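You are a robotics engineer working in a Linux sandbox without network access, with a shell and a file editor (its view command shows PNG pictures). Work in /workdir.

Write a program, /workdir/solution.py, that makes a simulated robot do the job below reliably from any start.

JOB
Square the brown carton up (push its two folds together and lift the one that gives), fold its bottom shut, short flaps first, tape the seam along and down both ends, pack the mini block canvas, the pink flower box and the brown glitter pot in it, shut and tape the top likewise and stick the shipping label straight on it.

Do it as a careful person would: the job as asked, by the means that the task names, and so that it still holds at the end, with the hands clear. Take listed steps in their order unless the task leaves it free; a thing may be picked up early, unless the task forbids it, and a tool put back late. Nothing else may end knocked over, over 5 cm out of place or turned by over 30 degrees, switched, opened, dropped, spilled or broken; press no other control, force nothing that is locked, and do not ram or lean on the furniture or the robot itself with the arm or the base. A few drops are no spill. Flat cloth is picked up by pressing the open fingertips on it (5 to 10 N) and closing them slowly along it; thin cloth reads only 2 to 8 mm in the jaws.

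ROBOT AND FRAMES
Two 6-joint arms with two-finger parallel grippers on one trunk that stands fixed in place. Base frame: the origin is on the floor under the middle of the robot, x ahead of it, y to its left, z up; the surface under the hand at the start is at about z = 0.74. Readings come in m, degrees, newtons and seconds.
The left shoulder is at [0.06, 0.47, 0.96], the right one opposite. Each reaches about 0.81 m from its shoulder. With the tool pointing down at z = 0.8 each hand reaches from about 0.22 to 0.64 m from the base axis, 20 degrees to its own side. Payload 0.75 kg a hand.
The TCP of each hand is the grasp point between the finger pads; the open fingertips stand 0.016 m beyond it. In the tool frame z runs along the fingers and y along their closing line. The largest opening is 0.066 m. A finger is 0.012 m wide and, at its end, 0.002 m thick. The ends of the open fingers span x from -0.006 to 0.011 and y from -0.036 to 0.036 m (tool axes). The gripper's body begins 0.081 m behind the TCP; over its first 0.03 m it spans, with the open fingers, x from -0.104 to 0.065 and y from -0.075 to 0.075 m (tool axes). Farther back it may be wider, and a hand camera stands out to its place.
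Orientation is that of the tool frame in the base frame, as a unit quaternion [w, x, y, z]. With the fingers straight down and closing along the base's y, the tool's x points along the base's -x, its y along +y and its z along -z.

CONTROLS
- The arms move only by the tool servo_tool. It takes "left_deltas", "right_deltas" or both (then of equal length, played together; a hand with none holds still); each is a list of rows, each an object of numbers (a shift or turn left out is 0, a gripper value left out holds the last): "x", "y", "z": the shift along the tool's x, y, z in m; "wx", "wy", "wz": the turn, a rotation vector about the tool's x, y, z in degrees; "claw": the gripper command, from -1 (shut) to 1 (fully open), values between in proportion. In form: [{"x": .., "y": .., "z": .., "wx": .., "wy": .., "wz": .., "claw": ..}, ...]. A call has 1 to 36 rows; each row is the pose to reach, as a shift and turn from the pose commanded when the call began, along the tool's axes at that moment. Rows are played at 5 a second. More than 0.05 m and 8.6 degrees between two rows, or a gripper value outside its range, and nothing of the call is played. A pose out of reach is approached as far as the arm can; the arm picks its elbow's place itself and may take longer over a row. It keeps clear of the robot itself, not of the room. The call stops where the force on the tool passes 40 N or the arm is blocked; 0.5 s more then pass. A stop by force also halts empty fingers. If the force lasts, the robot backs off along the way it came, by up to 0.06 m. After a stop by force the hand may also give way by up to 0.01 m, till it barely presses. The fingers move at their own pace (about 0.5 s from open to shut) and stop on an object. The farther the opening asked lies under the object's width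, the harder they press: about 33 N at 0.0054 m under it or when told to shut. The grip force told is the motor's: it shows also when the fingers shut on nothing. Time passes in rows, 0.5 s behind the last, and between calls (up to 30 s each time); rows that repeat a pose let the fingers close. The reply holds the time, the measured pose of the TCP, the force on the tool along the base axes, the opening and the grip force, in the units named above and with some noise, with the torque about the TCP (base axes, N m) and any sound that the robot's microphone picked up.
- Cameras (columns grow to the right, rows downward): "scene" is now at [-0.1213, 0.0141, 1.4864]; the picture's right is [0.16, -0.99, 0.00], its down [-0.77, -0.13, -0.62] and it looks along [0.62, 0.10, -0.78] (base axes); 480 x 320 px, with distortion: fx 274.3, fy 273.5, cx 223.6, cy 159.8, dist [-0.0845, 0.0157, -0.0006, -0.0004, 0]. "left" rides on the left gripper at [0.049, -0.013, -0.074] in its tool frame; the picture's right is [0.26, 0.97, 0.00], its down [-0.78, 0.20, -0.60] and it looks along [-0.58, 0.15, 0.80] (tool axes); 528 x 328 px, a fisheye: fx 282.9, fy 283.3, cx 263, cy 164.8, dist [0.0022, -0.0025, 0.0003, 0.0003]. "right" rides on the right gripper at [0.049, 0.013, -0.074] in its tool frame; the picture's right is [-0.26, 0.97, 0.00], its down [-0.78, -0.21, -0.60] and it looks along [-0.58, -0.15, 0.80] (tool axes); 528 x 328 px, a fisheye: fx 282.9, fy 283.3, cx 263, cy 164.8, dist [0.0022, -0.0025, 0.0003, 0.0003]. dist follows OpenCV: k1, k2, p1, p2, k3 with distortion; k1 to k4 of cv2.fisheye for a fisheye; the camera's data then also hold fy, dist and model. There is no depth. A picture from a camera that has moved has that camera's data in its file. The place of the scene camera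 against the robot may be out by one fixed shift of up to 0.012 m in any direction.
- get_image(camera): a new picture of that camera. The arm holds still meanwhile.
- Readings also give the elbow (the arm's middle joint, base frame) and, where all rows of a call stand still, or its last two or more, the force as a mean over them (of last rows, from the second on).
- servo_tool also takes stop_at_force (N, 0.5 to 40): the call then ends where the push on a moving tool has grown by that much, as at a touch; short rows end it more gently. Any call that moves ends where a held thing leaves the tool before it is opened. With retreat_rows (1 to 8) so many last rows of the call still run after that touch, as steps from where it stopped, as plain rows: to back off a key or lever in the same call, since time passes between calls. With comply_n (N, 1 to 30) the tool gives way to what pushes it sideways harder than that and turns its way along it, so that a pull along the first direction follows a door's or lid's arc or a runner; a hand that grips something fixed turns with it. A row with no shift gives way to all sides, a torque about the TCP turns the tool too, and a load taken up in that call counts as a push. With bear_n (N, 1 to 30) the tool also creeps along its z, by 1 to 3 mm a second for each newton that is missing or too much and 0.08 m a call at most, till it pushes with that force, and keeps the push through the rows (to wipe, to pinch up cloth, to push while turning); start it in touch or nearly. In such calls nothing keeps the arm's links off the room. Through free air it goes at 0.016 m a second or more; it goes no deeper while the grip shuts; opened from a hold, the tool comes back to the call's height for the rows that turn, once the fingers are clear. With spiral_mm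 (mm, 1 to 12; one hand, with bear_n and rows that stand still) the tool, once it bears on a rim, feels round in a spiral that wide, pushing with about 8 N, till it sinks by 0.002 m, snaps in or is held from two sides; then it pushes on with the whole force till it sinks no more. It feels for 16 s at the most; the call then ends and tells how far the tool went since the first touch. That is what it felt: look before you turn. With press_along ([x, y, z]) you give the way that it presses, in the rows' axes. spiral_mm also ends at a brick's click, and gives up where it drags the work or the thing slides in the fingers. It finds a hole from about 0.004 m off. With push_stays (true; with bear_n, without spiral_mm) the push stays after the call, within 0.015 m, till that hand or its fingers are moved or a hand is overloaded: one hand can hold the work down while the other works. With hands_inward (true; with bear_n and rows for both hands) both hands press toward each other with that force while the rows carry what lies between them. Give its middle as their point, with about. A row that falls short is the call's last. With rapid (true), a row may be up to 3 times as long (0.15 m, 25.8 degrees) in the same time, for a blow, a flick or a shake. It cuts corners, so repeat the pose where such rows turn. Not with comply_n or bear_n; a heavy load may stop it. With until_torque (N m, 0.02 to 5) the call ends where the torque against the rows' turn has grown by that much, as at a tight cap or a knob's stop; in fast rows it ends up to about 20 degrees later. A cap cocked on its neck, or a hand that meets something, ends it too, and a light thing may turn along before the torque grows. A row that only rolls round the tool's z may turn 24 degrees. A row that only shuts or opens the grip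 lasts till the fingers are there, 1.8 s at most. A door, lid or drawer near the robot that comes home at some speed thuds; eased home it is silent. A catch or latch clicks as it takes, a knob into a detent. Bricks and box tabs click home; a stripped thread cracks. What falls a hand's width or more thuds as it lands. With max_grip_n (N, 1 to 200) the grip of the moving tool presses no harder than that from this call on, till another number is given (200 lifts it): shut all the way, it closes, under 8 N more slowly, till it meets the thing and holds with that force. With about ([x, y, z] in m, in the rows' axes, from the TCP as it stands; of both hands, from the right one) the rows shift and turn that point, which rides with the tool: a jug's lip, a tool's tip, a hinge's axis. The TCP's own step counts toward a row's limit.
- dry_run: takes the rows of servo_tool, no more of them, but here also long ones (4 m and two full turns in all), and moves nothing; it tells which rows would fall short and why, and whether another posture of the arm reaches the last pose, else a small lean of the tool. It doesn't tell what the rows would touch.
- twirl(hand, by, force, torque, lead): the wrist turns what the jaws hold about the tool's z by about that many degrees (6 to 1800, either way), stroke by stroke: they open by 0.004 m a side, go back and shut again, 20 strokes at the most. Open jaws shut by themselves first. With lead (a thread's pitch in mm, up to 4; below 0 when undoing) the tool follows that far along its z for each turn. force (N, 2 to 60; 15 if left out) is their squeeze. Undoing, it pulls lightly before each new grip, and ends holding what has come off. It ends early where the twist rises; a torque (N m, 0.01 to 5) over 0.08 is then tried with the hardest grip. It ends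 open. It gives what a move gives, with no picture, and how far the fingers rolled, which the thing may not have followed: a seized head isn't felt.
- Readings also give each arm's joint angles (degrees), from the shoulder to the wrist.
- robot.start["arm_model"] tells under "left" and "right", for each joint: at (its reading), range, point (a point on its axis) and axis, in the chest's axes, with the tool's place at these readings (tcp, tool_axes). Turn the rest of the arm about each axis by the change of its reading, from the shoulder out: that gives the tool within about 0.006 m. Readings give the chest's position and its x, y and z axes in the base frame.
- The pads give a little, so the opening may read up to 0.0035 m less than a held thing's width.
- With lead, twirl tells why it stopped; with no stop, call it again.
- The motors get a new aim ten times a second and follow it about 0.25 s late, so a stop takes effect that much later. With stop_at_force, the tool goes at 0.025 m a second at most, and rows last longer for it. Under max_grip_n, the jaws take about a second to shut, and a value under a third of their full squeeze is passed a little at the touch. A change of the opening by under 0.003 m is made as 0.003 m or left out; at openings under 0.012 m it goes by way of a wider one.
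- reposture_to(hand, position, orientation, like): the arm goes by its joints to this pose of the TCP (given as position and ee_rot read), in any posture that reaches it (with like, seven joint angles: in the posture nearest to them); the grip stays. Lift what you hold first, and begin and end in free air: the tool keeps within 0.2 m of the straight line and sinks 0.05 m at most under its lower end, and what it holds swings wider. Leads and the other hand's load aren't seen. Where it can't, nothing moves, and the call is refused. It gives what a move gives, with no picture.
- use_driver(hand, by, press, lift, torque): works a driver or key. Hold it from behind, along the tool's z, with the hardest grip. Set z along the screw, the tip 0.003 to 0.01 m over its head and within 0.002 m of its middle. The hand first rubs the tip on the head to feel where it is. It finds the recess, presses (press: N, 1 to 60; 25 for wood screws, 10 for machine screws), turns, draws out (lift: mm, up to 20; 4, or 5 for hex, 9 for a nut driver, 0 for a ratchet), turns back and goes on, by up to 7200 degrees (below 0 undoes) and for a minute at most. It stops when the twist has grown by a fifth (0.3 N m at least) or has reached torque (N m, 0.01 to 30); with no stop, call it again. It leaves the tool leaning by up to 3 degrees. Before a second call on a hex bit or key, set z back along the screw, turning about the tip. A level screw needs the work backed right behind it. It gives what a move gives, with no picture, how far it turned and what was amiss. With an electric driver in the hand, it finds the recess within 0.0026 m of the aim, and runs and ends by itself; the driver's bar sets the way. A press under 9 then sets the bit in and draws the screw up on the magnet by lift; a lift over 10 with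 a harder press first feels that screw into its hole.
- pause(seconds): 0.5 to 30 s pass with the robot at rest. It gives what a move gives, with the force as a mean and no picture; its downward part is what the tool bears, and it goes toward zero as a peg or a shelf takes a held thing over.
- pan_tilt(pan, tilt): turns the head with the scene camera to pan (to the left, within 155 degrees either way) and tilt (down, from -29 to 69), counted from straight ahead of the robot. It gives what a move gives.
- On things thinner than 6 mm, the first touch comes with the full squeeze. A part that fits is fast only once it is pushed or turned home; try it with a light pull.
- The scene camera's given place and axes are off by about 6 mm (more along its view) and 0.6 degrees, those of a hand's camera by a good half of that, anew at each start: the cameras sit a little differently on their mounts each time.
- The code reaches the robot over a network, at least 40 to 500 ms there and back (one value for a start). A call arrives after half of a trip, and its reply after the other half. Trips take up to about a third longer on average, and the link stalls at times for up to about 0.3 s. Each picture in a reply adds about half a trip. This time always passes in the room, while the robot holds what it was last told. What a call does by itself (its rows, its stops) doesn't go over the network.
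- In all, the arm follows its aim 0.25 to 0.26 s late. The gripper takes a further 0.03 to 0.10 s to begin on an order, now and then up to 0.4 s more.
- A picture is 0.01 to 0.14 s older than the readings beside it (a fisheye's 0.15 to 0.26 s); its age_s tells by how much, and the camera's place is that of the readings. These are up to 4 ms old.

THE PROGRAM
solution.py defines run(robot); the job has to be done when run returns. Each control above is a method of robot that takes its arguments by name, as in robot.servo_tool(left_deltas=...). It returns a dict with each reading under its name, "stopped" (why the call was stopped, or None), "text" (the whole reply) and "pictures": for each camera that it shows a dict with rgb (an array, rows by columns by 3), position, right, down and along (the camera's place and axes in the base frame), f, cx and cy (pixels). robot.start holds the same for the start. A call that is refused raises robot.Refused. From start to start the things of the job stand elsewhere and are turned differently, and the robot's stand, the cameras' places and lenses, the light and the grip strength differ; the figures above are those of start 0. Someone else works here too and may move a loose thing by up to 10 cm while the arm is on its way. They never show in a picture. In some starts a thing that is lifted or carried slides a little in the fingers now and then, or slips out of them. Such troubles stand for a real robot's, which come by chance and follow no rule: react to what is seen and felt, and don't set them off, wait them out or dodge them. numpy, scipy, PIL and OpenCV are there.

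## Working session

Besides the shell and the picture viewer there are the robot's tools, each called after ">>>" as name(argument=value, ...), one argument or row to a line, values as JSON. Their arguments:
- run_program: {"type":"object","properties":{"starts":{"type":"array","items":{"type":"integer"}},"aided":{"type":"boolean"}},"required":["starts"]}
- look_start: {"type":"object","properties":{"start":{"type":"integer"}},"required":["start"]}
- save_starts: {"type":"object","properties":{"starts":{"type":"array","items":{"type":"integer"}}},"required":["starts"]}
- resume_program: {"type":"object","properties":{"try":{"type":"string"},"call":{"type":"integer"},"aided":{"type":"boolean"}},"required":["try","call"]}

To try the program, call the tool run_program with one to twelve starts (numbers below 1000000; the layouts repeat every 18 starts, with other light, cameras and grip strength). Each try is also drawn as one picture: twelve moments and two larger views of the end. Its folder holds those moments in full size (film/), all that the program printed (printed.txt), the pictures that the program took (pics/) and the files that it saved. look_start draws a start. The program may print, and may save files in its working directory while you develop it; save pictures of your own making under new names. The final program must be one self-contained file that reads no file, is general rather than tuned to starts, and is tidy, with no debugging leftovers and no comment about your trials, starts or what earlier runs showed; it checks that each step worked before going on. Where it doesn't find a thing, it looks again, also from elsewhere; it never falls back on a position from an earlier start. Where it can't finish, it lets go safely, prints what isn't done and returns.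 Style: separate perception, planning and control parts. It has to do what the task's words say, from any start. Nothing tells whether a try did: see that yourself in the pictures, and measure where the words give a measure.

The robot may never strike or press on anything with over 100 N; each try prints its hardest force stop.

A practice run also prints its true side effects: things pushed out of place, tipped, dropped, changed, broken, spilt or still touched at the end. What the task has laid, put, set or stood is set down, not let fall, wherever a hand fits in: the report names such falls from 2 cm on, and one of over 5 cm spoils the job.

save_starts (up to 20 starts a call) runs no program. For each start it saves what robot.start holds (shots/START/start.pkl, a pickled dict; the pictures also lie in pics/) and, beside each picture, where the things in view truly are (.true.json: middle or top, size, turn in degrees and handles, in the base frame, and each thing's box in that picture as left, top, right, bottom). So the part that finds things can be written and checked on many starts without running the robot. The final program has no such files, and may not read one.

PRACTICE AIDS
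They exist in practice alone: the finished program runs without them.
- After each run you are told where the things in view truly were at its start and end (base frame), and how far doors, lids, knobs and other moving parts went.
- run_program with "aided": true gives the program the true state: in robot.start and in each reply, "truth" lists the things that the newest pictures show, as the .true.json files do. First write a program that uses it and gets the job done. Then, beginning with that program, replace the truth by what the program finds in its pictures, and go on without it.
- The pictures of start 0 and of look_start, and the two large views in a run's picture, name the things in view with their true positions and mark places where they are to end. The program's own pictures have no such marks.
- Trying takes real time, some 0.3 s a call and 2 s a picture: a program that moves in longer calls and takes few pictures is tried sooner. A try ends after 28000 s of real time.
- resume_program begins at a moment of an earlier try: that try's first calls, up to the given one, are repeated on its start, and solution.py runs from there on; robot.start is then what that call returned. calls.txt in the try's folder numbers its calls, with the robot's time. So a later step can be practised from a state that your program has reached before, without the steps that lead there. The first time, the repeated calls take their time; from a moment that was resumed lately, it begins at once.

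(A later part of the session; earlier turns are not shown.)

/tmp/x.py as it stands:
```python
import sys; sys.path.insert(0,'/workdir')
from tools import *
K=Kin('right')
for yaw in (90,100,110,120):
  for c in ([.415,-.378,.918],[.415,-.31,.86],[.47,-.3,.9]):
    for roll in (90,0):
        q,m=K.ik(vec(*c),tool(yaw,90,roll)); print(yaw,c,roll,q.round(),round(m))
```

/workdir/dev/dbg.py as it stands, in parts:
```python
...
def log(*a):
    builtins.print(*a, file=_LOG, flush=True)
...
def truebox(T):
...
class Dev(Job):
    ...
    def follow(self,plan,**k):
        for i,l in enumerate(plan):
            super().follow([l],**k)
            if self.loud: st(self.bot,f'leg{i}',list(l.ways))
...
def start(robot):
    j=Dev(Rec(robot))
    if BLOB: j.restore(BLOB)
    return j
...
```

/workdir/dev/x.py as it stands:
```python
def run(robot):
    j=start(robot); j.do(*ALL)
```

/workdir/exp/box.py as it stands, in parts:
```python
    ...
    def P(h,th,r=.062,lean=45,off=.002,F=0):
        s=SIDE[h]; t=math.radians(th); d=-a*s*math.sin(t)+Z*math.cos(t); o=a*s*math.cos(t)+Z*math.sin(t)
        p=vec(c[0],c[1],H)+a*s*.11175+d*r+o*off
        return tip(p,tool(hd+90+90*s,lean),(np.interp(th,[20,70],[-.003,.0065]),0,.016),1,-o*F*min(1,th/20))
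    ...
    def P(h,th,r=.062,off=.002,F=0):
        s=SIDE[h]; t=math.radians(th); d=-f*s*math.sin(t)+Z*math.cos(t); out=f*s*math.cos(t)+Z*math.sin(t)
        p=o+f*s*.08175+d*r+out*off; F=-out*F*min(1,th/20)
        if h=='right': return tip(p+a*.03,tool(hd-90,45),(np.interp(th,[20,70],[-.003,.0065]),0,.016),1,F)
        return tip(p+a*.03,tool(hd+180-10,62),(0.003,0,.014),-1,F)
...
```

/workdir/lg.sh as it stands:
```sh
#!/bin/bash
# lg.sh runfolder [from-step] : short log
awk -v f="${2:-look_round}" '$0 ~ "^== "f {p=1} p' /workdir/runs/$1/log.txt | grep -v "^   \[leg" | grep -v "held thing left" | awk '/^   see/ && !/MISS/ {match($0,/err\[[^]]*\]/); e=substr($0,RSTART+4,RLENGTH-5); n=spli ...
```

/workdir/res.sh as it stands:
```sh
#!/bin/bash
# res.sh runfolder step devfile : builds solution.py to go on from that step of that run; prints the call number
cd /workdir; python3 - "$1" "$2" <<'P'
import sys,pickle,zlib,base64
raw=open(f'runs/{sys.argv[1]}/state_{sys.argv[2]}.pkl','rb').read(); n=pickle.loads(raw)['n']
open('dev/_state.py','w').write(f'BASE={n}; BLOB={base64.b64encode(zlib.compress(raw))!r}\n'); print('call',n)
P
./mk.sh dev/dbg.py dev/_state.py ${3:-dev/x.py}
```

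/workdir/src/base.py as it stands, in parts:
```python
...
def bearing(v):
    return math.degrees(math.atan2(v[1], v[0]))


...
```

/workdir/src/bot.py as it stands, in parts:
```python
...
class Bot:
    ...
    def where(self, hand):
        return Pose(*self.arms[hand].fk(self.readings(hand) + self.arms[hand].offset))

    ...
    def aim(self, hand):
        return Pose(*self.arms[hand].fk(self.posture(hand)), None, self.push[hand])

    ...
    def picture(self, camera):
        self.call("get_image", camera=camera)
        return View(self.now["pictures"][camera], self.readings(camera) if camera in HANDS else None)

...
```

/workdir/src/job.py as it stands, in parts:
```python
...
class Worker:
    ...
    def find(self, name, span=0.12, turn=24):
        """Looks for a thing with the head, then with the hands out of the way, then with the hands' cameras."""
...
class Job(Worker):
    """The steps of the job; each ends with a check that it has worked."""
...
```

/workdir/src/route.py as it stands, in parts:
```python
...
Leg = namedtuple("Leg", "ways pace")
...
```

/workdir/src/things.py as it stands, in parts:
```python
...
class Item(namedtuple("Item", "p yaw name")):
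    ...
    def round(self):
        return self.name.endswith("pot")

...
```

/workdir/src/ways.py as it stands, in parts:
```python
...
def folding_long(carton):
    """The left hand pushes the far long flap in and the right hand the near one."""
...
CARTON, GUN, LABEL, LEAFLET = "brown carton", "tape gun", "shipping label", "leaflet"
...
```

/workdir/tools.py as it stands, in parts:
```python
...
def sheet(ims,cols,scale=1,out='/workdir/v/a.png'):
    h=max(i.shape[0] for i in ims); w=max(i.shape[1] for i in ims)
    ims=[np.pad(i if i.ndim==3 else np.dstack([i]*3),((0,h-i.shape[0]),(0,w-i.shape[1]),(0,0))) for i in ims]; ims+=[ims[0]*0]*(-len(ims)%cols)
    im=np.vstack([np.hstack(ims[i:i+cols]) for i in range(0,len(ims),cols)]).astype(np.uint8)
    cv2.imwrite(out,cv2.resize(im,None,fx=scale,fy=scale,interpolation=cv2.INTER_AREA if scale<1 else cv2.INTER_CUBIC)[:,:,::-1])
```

```bash
cd /workdir; ./lg.sh 092_start0 square 130| head -14; echo; ./lg.sh 092_start1 square 130 | head -32; echo;  ./lg.sh 092_start2 square 130 | head -24
```

```text
== square t=89 n=49
   choose 0.06 [0, array([ 0.4 , -0.06,  0.74])] 1s
   sure 0.28  bw=150 lw=30 rw=30
   recognised n=105 back [ 0.395 -0.249] 91 a78 err[-2.  5. -2.] 0 tilt5 bw=102 rw=78
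== turn_up_bottom t=185 n=105
   hug -0.06 [ 0.385 -0.195] 105 [6, 10, 0] 4s
   choose 1.0 [0] 0s
   hug -0.06 [ 0.385 -0.195] 105 [6, 10, 0] 4s
   choose 1.0 [0] 0s
   hug -0.06 [ 0.385 -0.195] 105 [6, 10, 0] 4s
   choose 1.0 [0] 0s
   hug -0.06 [ 0.385 -0.195] 105 [6, 10, 0] 4s
   choose 1.0 [0] 0s
   hug -0.06 [ 0.385 -0.195] 105 [6, 10, 0] 4s

== square t=93 n=52
   see n=86 canvas [0.462 0.239] -20 s0.56 err[ 6. -2.  0.] -0
   choose 1.0 [0] 0s
   see n=91 carton [ 0.413 -0.203] 86 s0.83 err[ 6. -1.  0.] -0
   see n=98 canvas [0.462 0.239] -20 s0.57 err[ 6. -2.  0.] -0
   see n=99 er box [0.332 0.213] 70 s0.78 err[ 6. -2.  0.] -2
   choose 1.0 [0.035, array([ 0.4 , -0.06,  0.74])] 0s
   sure 0.37  bw=144 lw=36 rw=36
   recognised n=134 back [ 0.386 -0.244] 87 a78 err[ 2.  0. -5.] -0 tilt7 bw=102 rw=78
== turn_up_bottom t=214 n=134
   hug 0.81 [ 0.385 -0.18 ] 105 [6, 13, 0] 4s
   recognised n=153 bottom [ 0.387 -0.181] 104 a90 err[ 2. -1. -1.] 0 tilt0 bw=89 lw=91 rw=91
== fold_short_flaps t=258 n=153
== fold_long_flaps t=317 n=183
   see n=194 carton [ 0.449 -0.155] 108 s0.73 err[ 8. -1. -1.] -2 tilt0 bBf=34 lBf=97 lw=88 rBf=98 rw=88
   sure 0.30  bBf=34 lBf=97 lw=88 rBf=98 rw=88
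== tape t=340 n=195
   see n=196 carton [ 0.453 -0.161] 116 s0.74 err[12. -7. -1.] 6 tilt0 bBf=34 lBf=97 lw=88 rBf=98 rw=88
   see n=197 carton [ 0.452 -0.16 ] 115 s0.74 err[11. -6. -1.] 4 tilt0 bBf=34 lBf=97 lw=88 rBf=98 rw=88
   hug 0.94 [ 0.385 -0.195] 115 [6, 10, 0] 1s
   see n=198 carton [ 0.458 -0.161] 113 s0.73 err[17. -7. -1.] 2 tilt0 bBf=34 lBf=97 lw=88 rBf=98 rw=88
   see n=202 carton [ 0.458 -0.159] 110 s0.73 err[16. -5. -1.] -1 tilt0 bBf=34 bw=92 lBf=97 lw=88 rBf=98 rw=88
   recognised n=214 bottom [ 0.381 -0.206] 118 a90 err[ 8. -5. -1.] 2 tilt0 bBf=34 bw=92 lBf=97 rBf=98 rw=88
   see n=215 carton [ 0.38  -0.206] 119 s0.81 err[ 8. -5. -1.] 3 tilt0 bBf=34 bw=92 lBf=97 rBf=98 rw=88
   see n=217 carton [ 0.379 -0.206] 119 s0.73 err[ 6. -5. -1.] 3 tilt0 bBf=34 bw=92 lBf=97 lw=88 rBf=98 rw=88
   see n=223 pe gun* [ 0.412 -0.53 ] 13 s0.74 err[6. 1. 0.] -0
   gun slip [-5. -0.  0.] true lean 0 [-7.  1. -2.]
   roll [-0.15  -0.053 76.   ] -> [-152.    4.  -48.] [-0. -1.  2.] 
   gun slip [-2.  0. -0.] true lean 0 [-4. -4.  1.]
   roll [-0.126 -0.053 76.     6.   ] -> [-120.    3.  -52.] [12.  1. -5.] 
TROUBLE n=234 t=404 the right hand does not reach [ 0.43 -0.18  1.12]
   gun slip [-5.  0.  0.] true lean 1 [-7.  1. -2.]

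== square t=83 n=49
   choose 1.0 [0] 0s
   choose 1.0 [0.035, array([ 0.4 , -0.06,  0.74])] 0s
   sure 0.50  bw=145 lw=35 rw=35
   recognised n=98 back [ 0.399 -0.19 ] 90 a78 err[ 1.  1. -0.] -0 tilt3 bw=101 lw=79 rw=79
== turn_up_bottom t=164 n=98
   hug 0.12 [ 0.385 -0.18 ] 115 [6, 16, 0] 4s
   recognised n=117 bottom [ 0.387 -0.185] 118 a90 err[ 2. -5. -1.] 1 tilt0 lw=87 rw=87
== fold_short_flaps t=208 n=117
   see n=130 carton [ 0.448 -0.227] 114 s0.56 err[ 79. -14.  -1.] -78 tilt3 bw=122 lw=58 rw=58
   see n=132 carton [ 0.359 -0.247] 79 s0.61 err[ -9. -34.  -1.] 67 tilt3 bw=122 lw=58 rw=58
   see n=134 carton [ 0.36  -0.248] 79 s0.60 err[-10. -32.  -1.] 65 tilt1 bw=122 lw=58 rw=58
   !! call 135 STOP stopped in row 4 (right hand): the force on the tool passed its limit at 54 N (the readings are from after the
TROUBLE n=135 t=240 a hand was stopped (stopped in row 4 (right hand): the force on the tool passed its limit at 54 N (the reading
   recovered n=137
   see n=138 carton [ 0.367 -0.247] 75 s0.59 err[ -1. -33.  -0.] 60 tilt2 lw=61 rw=61
   see n=139 carton [ 0.368 -0.248] 75 s0.59 err[ -1. -34.  -0.] 61 tilt2 lw=61 rw=61
   hug 0.82 [ 0.385 -0.195] 115 [6, 10, 0] 1s
   see n=140 carton [ 0.367 -0.247] 75 s0.59 err[ -1. -33.  -0.] 61 tilt2 lw=61 rw=61
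   see n=143 carton [ 0.366 -0.26 ] 85 s0.57 err[ 14. -40.  -1.] 69 tilt1 bw=108 lw=72 rw=72
   see n=146 carton [ 0.353 -0.272] 92 s0.58 err[ 21. -43.  -1.] 72 tilt1 bw=105 lw=75 rw=75
   see n=149 carton [ 0.334 -0.288] 98 s0.56 err[ 24. -46.  -1.] 72 tilt1 bw=104 lw=76 rw=76
   see n=152 carton [ 0.316 -0.29 ] 93 s0.56 err[ 21. -36.  -2.] 64 tilt1 bw=103 lw=77 rw=77
TROUBLE n=152 t=265 the brown carton keeps moving
```

```bash
cd /workdir && grep -A8 "== fold_short" runs/092_start2/log.txt | cut -c1-130; grep -A5 "== fold_long" runs/092_start1/log.txt | cut -c1-130; sed -n 117,131p runs/092_start2/calls.txt | tr '\n' ';'; echo; sed -n 183,195p runs/092_start1/calls.txt | tr '\n' ';'; echo; ls runs/092_start2/film runs/092_start1/film | tr '\n' ' '; ls runs/092_start2/pics | grep png | tr '\n' ' ' | cut -c 300-800
```

```text
== fold_short_flaps t=208 n=117
   see n=118 carton [ 0.387 -0.185] 118 s0.83 err[ 2. -5. -1.] 1 tilt0 lw=87 rw=87
   see n=119 carton [ 0.387 -0.185] 118 s0.83 err[ 2. -5. -1.] 1 tilt0 lw=87 rw=87
   see n=123 carton [ 0.386 -0.184] 118 s0.78 err[ 1. -4. -1.] 1 tilt0 bw=93 lw=87 rw=87
   see n=130 carton [ 0.448 -0.227] 114 s0.56 err[ 79. -14.  -1.] -78 tilt3 bw=122 lw=58 rw=58
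   see n=132 carton [ 0.359 -0.247] 79 s0.61 err[ -9. -34.  -1.] 67 tilt3 bw=122 lw=58 rw=58
   see n=134 carton [ 0.36  -0.248] 79 s0.60 err[-10. -32.  -1.] 65 tilt1 bw=122 lw=58 rw=58
   !! call 135 STOP stopped in row 4 (right hand): the force on the tool passed its limit at 54 N (the readings are from after the
TROUBLE n=135 t=240 a hand was stopped (stopped in row 4 (right hand): the force on the tool passed its limit at 54 N (the reading
== fold_long_flaps t=317 n=183
   see n=184 carton [ 0.385 -0.181] 105 s0.80 err[ 5. -1. -1.] -0 tilt0 bw=92 lBf=98 lw=88 rBf=98 rw=88
   see n=187 carton [ 0.384 -0.183] 105 s0.64 err[ 5. -3. -1.] 1 tilt0 bw=92 lBf=98 lw=88 rBf=98 rw=88
   see n=194 carton [ 0.449 -0.155] 108 s0.73 err[ 8. -1. -1.] -2 tilt0 bBf=34 lBf=97 lw=88 rBf=98 rw=88
   sure 0.30  bBf=34 lBf=97 lw=88 rBf=98 rw=88
== tape t=340 n=195
117 207.7 s get_image;118 208.0 s get_image;119 208.2 s get_image;120 211.1 s servo_tool;121 214.9 s servo_tool;122 216.1 s servo_tool;123 216.2 s get_image;124 217.1 s servo_tool;125 223.7 s servo_tool;126 224.5 s servo_tool;127 227.1 s servo_tool;128 228.4 s servo_tool;129 231.4 s servo_tool;130 231.6 s get_image;131 236.1 s servo_tool;
183 317.4 s servo_tool;184 317.5 s get_image;185 321.0 s servo_tool;186 323.7 s servo_tool;187 323.7 s get_image;188 325.5 s servo_tool;189 330.5 s servo_tool;190 332.5 s servo_tool;191 334.3 s servo_tool;192 337.5 s servo_tool;193 340.3 s servo_tool;194 340.4 s get_image;195 340.5 s get_image;
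runs/092_start1/film: 00_0s.png 01_88s.png 02_147s.png 03_186s.png 04_245s.png 05_287s.png 06_341s.png 07_373s.png 08_392s.png 09_431s.png 10_439s.png 11_442s.png  runs/092_start2/film: 00_0s.png 01_33s.png 02_92s.png 03_107s.png 04_142s.png 05_208s.png 06_236s.png 07_259s.png 08_274s.png 09_305s.png 10_347s.png 11_347s.png 059_scene.png 060_scene.png 061_scene.png 062_scene.png 063_scene.png 064_scene.png 065_scene.png 066_scene.png 068_scene.png 074_scene.png 075_scene.png 076_scene.png 077_scene.png 078_scene.png 079_scene.png 082_scene.png 099_scene.png 116_scene.png 117_scene.png 118_scene.png 124_scene.png 138_scene.png 139_scene.png 140_scene.png 144_scene.png 152_scene.png 154_scene.png 156_scene.png 160_scene.png 161_scene.png 162_scene.png 165_scene.png 168_scene.png 171_scene.png 174_scene.png 177_scene.p
```

```bash
cd /workdir && cat >> dev/dbg.py <<'E'
def slow(j,plan,every=2,tag=''):
    for k,l in enumerate(plan):
        n=max(map(len,l.ways.values()))
        for i in range(0,n,every):
            Job.follow(j,[Leg({h:P[i:i+every] for h,P in l.ways.items()},dict(l.pace,hold=0))],lenient=True); j.bot.picture('scene'); c,M,s=truebox(j.bot.robot.last)
            log(f'  {tag}{k}.{i}',None if c is None else f'{np.round(c*1000)} y{bearing(M[:,0]):.0f} up{np.round(M[:2,2]*57)}',s,*[f"|{h[0]} e{np.round((j.bot.where(h).p-j.bot.aim(h).p)*1000)}" for h in l.ways])
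E
cat > sheet.py <<'E'
import cv2,glob,numpy as np,sys,os
# sheet.py [run] first count x0 y0 x1 y1 scale cols
a=sys.argv[1:]; run=sorted(os.listdir('runs'))[-1] if a[0]=='-' else a[0]
f0,n,x0,y0,x1,y1=map(int,a[1:7]); sc=float(a[7]); cols=int(a[8]); pat=a[9] if len(a)>9 else 'scene'
fs=sorted(glob.glob(f'runs/{run}/pics/*{pat}.png'))[f0:][:n]
ims=[cv2.resize(cv2.imread(f)[y0:y1,x0:x1],None,fx=sc,fy=sc,interpolation=cv2.INTER_CUBIC) for f in fs]
for f,i in zip(fs,ims): cv2.putText(i,f.split('/')[-1][:4],(4,14),0,.5,(0,0,255))
while len(ims)%cols: ims.append(ims[-1]*0)
cv2.imwrite('v/a.png',np.vstack([np.hstack(ims[k:k+cols]) for k in range(0,len(ims),cols)]))
E
cat > last.sh <<'E'
#!/bin/bash
cd /workdir; R=$(ls runs | tail -1); grep -v "^   see" runs/$R/log.txt | grep -v "held thing left" | cut -c1-190 | sed 's/  */ /g;s/\. / /g;s/\.\]/]/g;s/\[ /[/g'
E
chmod +x last.sh
cat > dev/x2.py <<'E'
def run(robot):
    j=start(robot); j.find(CARTON)
    slow(j,folding_long(j.carton)[1:3])
E
./res.sh 092_start1 fold_long_flaps dev/x2.py
```

```text
call 183
```

>>> resume_program(
  try="092_start1",
  call=186,
  aided=true,
)

```text
start 1: the program ran to its end; ended at 336 s after 21 calls; force stops 0; side effects: order carton back bottom is still touched; order carton front bottom is still touched; picture: runs/093_start1/film.png
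truly, at the start (base frame, m): brown carton middle [0.413, -0.122, 0.742], turned -94.0 degrees; mini block canvas middle [0.299, 0.066, 0.757], turned -100.0 degrees; brown carton inside top [0.364, -0.119, 0.823], turned -94.0 degrees; pink flower box middle [0.326, 0.215, 0.757], turned 162.0 degrees; brown glitter pot middle [0.41, 0.093, 0.76], turned -62.0 degrees; shipping label middle [0.556, 0.093, 0.815], turned -69.0 degrees; brown carton left bottom flap middle [0.323, -0.086, 0.748], turned to 0.0 degrees (shut 90.0, open 0.0); brown carton front bottom flap middle [0.317, -0.116, 0.742], turned to 0.0 degrees (shut 90.0, open 0.0); brown carton left wall middle [0.415, -0.092, 0.748], turned to 2.0 degrees (shut 90.0, open 0.0); label feeder middle [0.58, 0.102, 0.777], turned -69.0 degrees; brown carton back bottom flap middle [0.306, -0.275, 0.751], turned to 0.0 degrees (shut 90.0, open 0.0); brown carton back wall middle [0.402, -0.282, 0.751], turned to 178.0 degrees (shut 90.0, open 0.0); brown carton left top flap middle [0.507, -0.099, 0.748], turned to 0.0 degrees (shut 90.0, open 0.0); brown carton front top flap middle [0.509, -0.129, 0.742], turned to 0.0 degrees (shut 90.0, open 0.0); brown carton back top flap middle [0.498, -0.288, 0.751], turned to 0.0 degrees (shut 90.0, open 0.0); carton leaflet middle [0.667, -0.206, 0.873], turned -90.0 degrees
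truly, at the end (base frame, m): brown carton middle [0.306, -0.2, 0.876], turned -74.0 degrees; mini block canvas middle [0.456, 0.241, 0.757], turned -110.0 degrees; brown carton inside top [0.384, -0.178, 0.926], turned -74.0 degrees; pink flower box middle [0.326, 0.215, 0.757], turned 162.0 degrees; brown glitter pot middle [0.418, 0.163, 0.76], turned -82.0 degrees; shipping label middle [0.556, 0.093, 0.815], turned -69.0 degrees; brown carton front bottom flap middle [0.345, -0.189, 0.934], turned to 86.8 degrees (shut 90.0, open 0.0); brown carton back bottom flap middle [0.423, -0.163, 0.931], turned to 90.6 degrees (shut 90.0, open 0.0); brown carton left bottom flap middle [0.365, -0.107, 0.923], turned to 97.4 degrees (shut 90.0, open 0.0); brown carton back wall middle [0.462, -0.152, 0.876], turned to 88.7 degrees (shut 90.0, open 0.0); brown carton left wall middle [0.353, -0.068, 0.876], turned to 91.3 degrees (shut 90.0, open 0.0); brown carton back top flap middle [0.455, -0.153, 0.78], turned to 8.8 degrees (shut 90.0, open 0.0); brown carton left top flap middle [0.353, -0.069, 0.784], turned to -0.0 degrees (shut 90.0, open 0.0); brown carton front top flap middle [0.304, -0.201, 0.78], turned to -1.2 degrees (shut 90.0, open 0.0); carton leaflet middle [0.667, -0.206, 0.873], turned -90.0 degrees; label feeder middle [0.58, 0.102, 0.777], turned -69.0 degrees
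truly, parts that move: brown carton left bottom flap turns from 90 (shut) to 0 (open) degrees: 0 at the start, 0 to 166.4 on the way, 97.4 at the end; brown carton front bottom flap turns from 90 (shut) to 0 (open) degrees: 0 at the start, 0 to 86.8 on the way, 86.8 at the end; brown carton left wall turns from 90 (shut) to 0 (open) degrees: 2 at the start, 2 to 135 on the way, 91.3 at the end; brown carton back bottom flap turns from 90 (shut) to 0 (open) degrees: 0 at the start, 0 to 90.6 on the way, 90.6 at the end; brown carton back wall turns from 90 (shut) to 0 (open) degrees: 178 at the start, 45 to 178 on the way, 88.7 at the end; brown carton left top flap turns from 90 (shut) to 0 (open) degrees: 0 at the start, 0 to 0 on the way, -0 at the end; brown carton front top flap turns from 90 (shut) to 0 (open) degrees: 0 at the start, -1.5 to 0.7 on the way, -1.2 at the end; brown carton back top flap turns from 90 (shut) to 0 (open) degrees: 0 at the start, 0 to 9.1 on the way, 8.8 at the end
```

```bash
cd /workdir && ./last.sh; python3 sheet.py - 1 8 130 50 350 240 1.8 4
```

```text
 0.0 [379 -180 876] y105 up[-0 -0] bw=92 lBf=98 lw=88 rBf=98 |l e[-2 -1 -5] |r e[-3 1 1]
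 1.0 [379 -180 876] y108 up[-0 0] bw=92 fBf=6 lBf=98 lw=88 rBf=98 |l e[7 4 -1] |r e[-4 1 1]
 1.2 [382 -179 876] y110 up[-0 -0] bBf=14 bw=92 fBf=14 lBf=98 lw=88 rBf=98 |l e[6 5 -1] |r e[-5 1 0]
 1.4 [382 -178 877] y110 up[0 -0] bBf=26 bw=92 fBf=25 lBf=98 lw=88 rBf=98 |l e[4 6 -2] |r e[-5 1 0]
 1.6 [377 -178 877] y108 up[0 -0] bBf=35 bw=90 fBf=36 lBf=97 lw=90 rBf=98 |l e[4 5 -2] |r e[-6 2 -2]
 1.8 [375 -178 876] y107 up[0 0] bBf=42 bw=89 fBf=46 lBf=97 lw=91 rBf=98 |l e[6 7 1] |r e[-8 2 -3]
 1.10 [377 -177 876] y107 up[0 0] bBf=57 bw=89 fBf=55 lBf=97 lw=91 rBf=98 |l e[7 8 0] |r e[-9 2 -3]
 1.12 [379 -176 876] y106 up[-0 -0] bBf=68 bw=89 fBf=66 lBf=97 lw=91 |l e[9 8 1] |r e[-8 2 -3]
 1.14 [385 -175 876] y107 up[-0 -0] bBf=91 btf=9 bw=89 fBf=74 lBf=97 lw=91 |l e[-8 -1 -9] |r e[-4 2 0]
 1.16 [384 -176 876] y107 up[-0 -0] bBf=91 btf=9 bw=89 fBf=87 lBf=97 lw=91 |l e[-4 -2 2] |r e[-4 2 -1]
```

View /workdir/v/a.png

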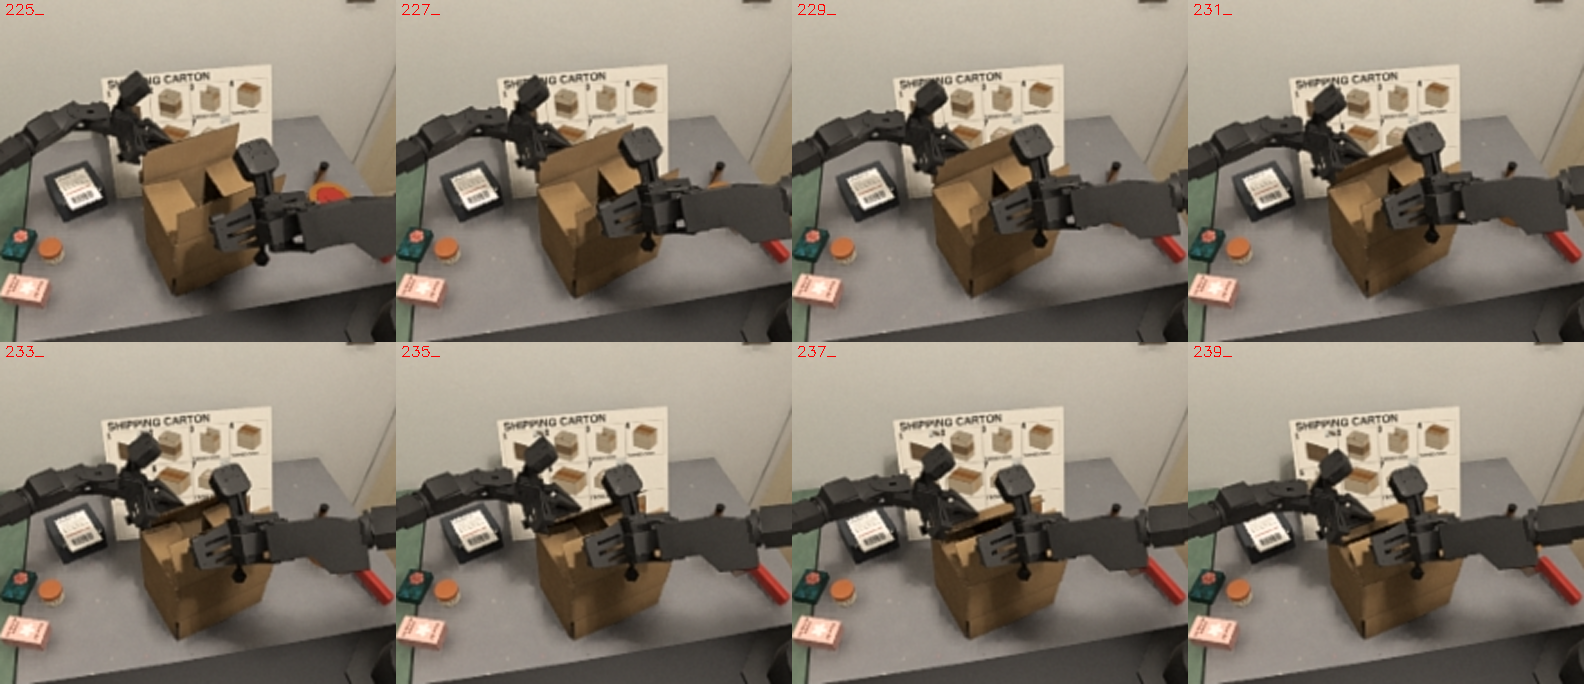

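```bash
cd /workdir && wc src/* dev/* && cat mk.sh res.sh lg.sh last.sh
```

```text
   263   1366   9913 src/base.py
   181   1181   9791 src/bot.py
   566   2667  26921 src/job.py
   162   1063   8079 src/route.py
   301   2049  15594 src/sight.py
   270   1479  11211 src/things.py
   409   2952  22262 src/ways.py
     1      2   1591 dev/_state.py
    32    111   2427 dev/collect.py
   149    738  10071 dev/dbg.py
     2      4     47 dev/x.py
     3      5     91 dev/x2.py
  2339  13617 117998 total
#!/bin/bash
# mk.sh [dev files] : src/*.py (+ dev files) -> solution.py
cd /workdir; : > solution.py; first=1
for f in src/base.py src/things.py src/sight.py src/route.py src/ways.py src/bot.py src/job.py "$@"; do
  [ -f $f ] || continue; [ $first = 1 ] || printf '\n\n' >> solution.py; first=0; cat $f >> solution.py; done; python3 -m py_compile solution.py
#!/bin/bash
# res.sh runfolder step devfile : builds solution.py to go on from that step of that run; prints the call number
cd /workdir; python3 - "$1" "$2" <<'P'
import sys,pickle,zlib,base64
raw=open(f'runs/{sys.argv[1]}/state_{sys.argv[2]}.pkl','rb').read(); n=pickle.loads(raw)['n']
open('dev/_state.py','w').write(f'BASE={n}; BLOB={base64.b64encode(zlib.compress(raw))!r}\n'); print('call',n)
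P
./mk.sh dev/dbg.py dev/_state.py ${3:-dev/x.py}
#!/bin/bash
# lg.sh runfolder [from-step] : short log
awk -v f="${2:-look_round}" '$0 ~ "^== "f {p=1} p' /workdir/runs/$1/log.txt | grep -v "^   \[leg" | grep -v "held thing left" | awk '/^   see/ && !/MISS/ {match($0,/err\[[^]]*\]/); e=substr($0,RSTART+4,RLENGTH-5); n=split(e,a," "); m=0; for(i=1;i<=2;i++){v=a[i]<0?-a[i]:a[i]; if(v>m)m=v}; if(m<6)next} {print}' | cut -c1-${3:-150}
#!/bin/bash
cd /workdir; R=$(ls runs | tail -1); grep -v "^   see" runs/$R/log.txt | grep -v "held thing left" | cut -c1-190 | sed 's/  */ /g;s/\. / /g;s/\.\]/]/g;s/\[ /[/g'
```

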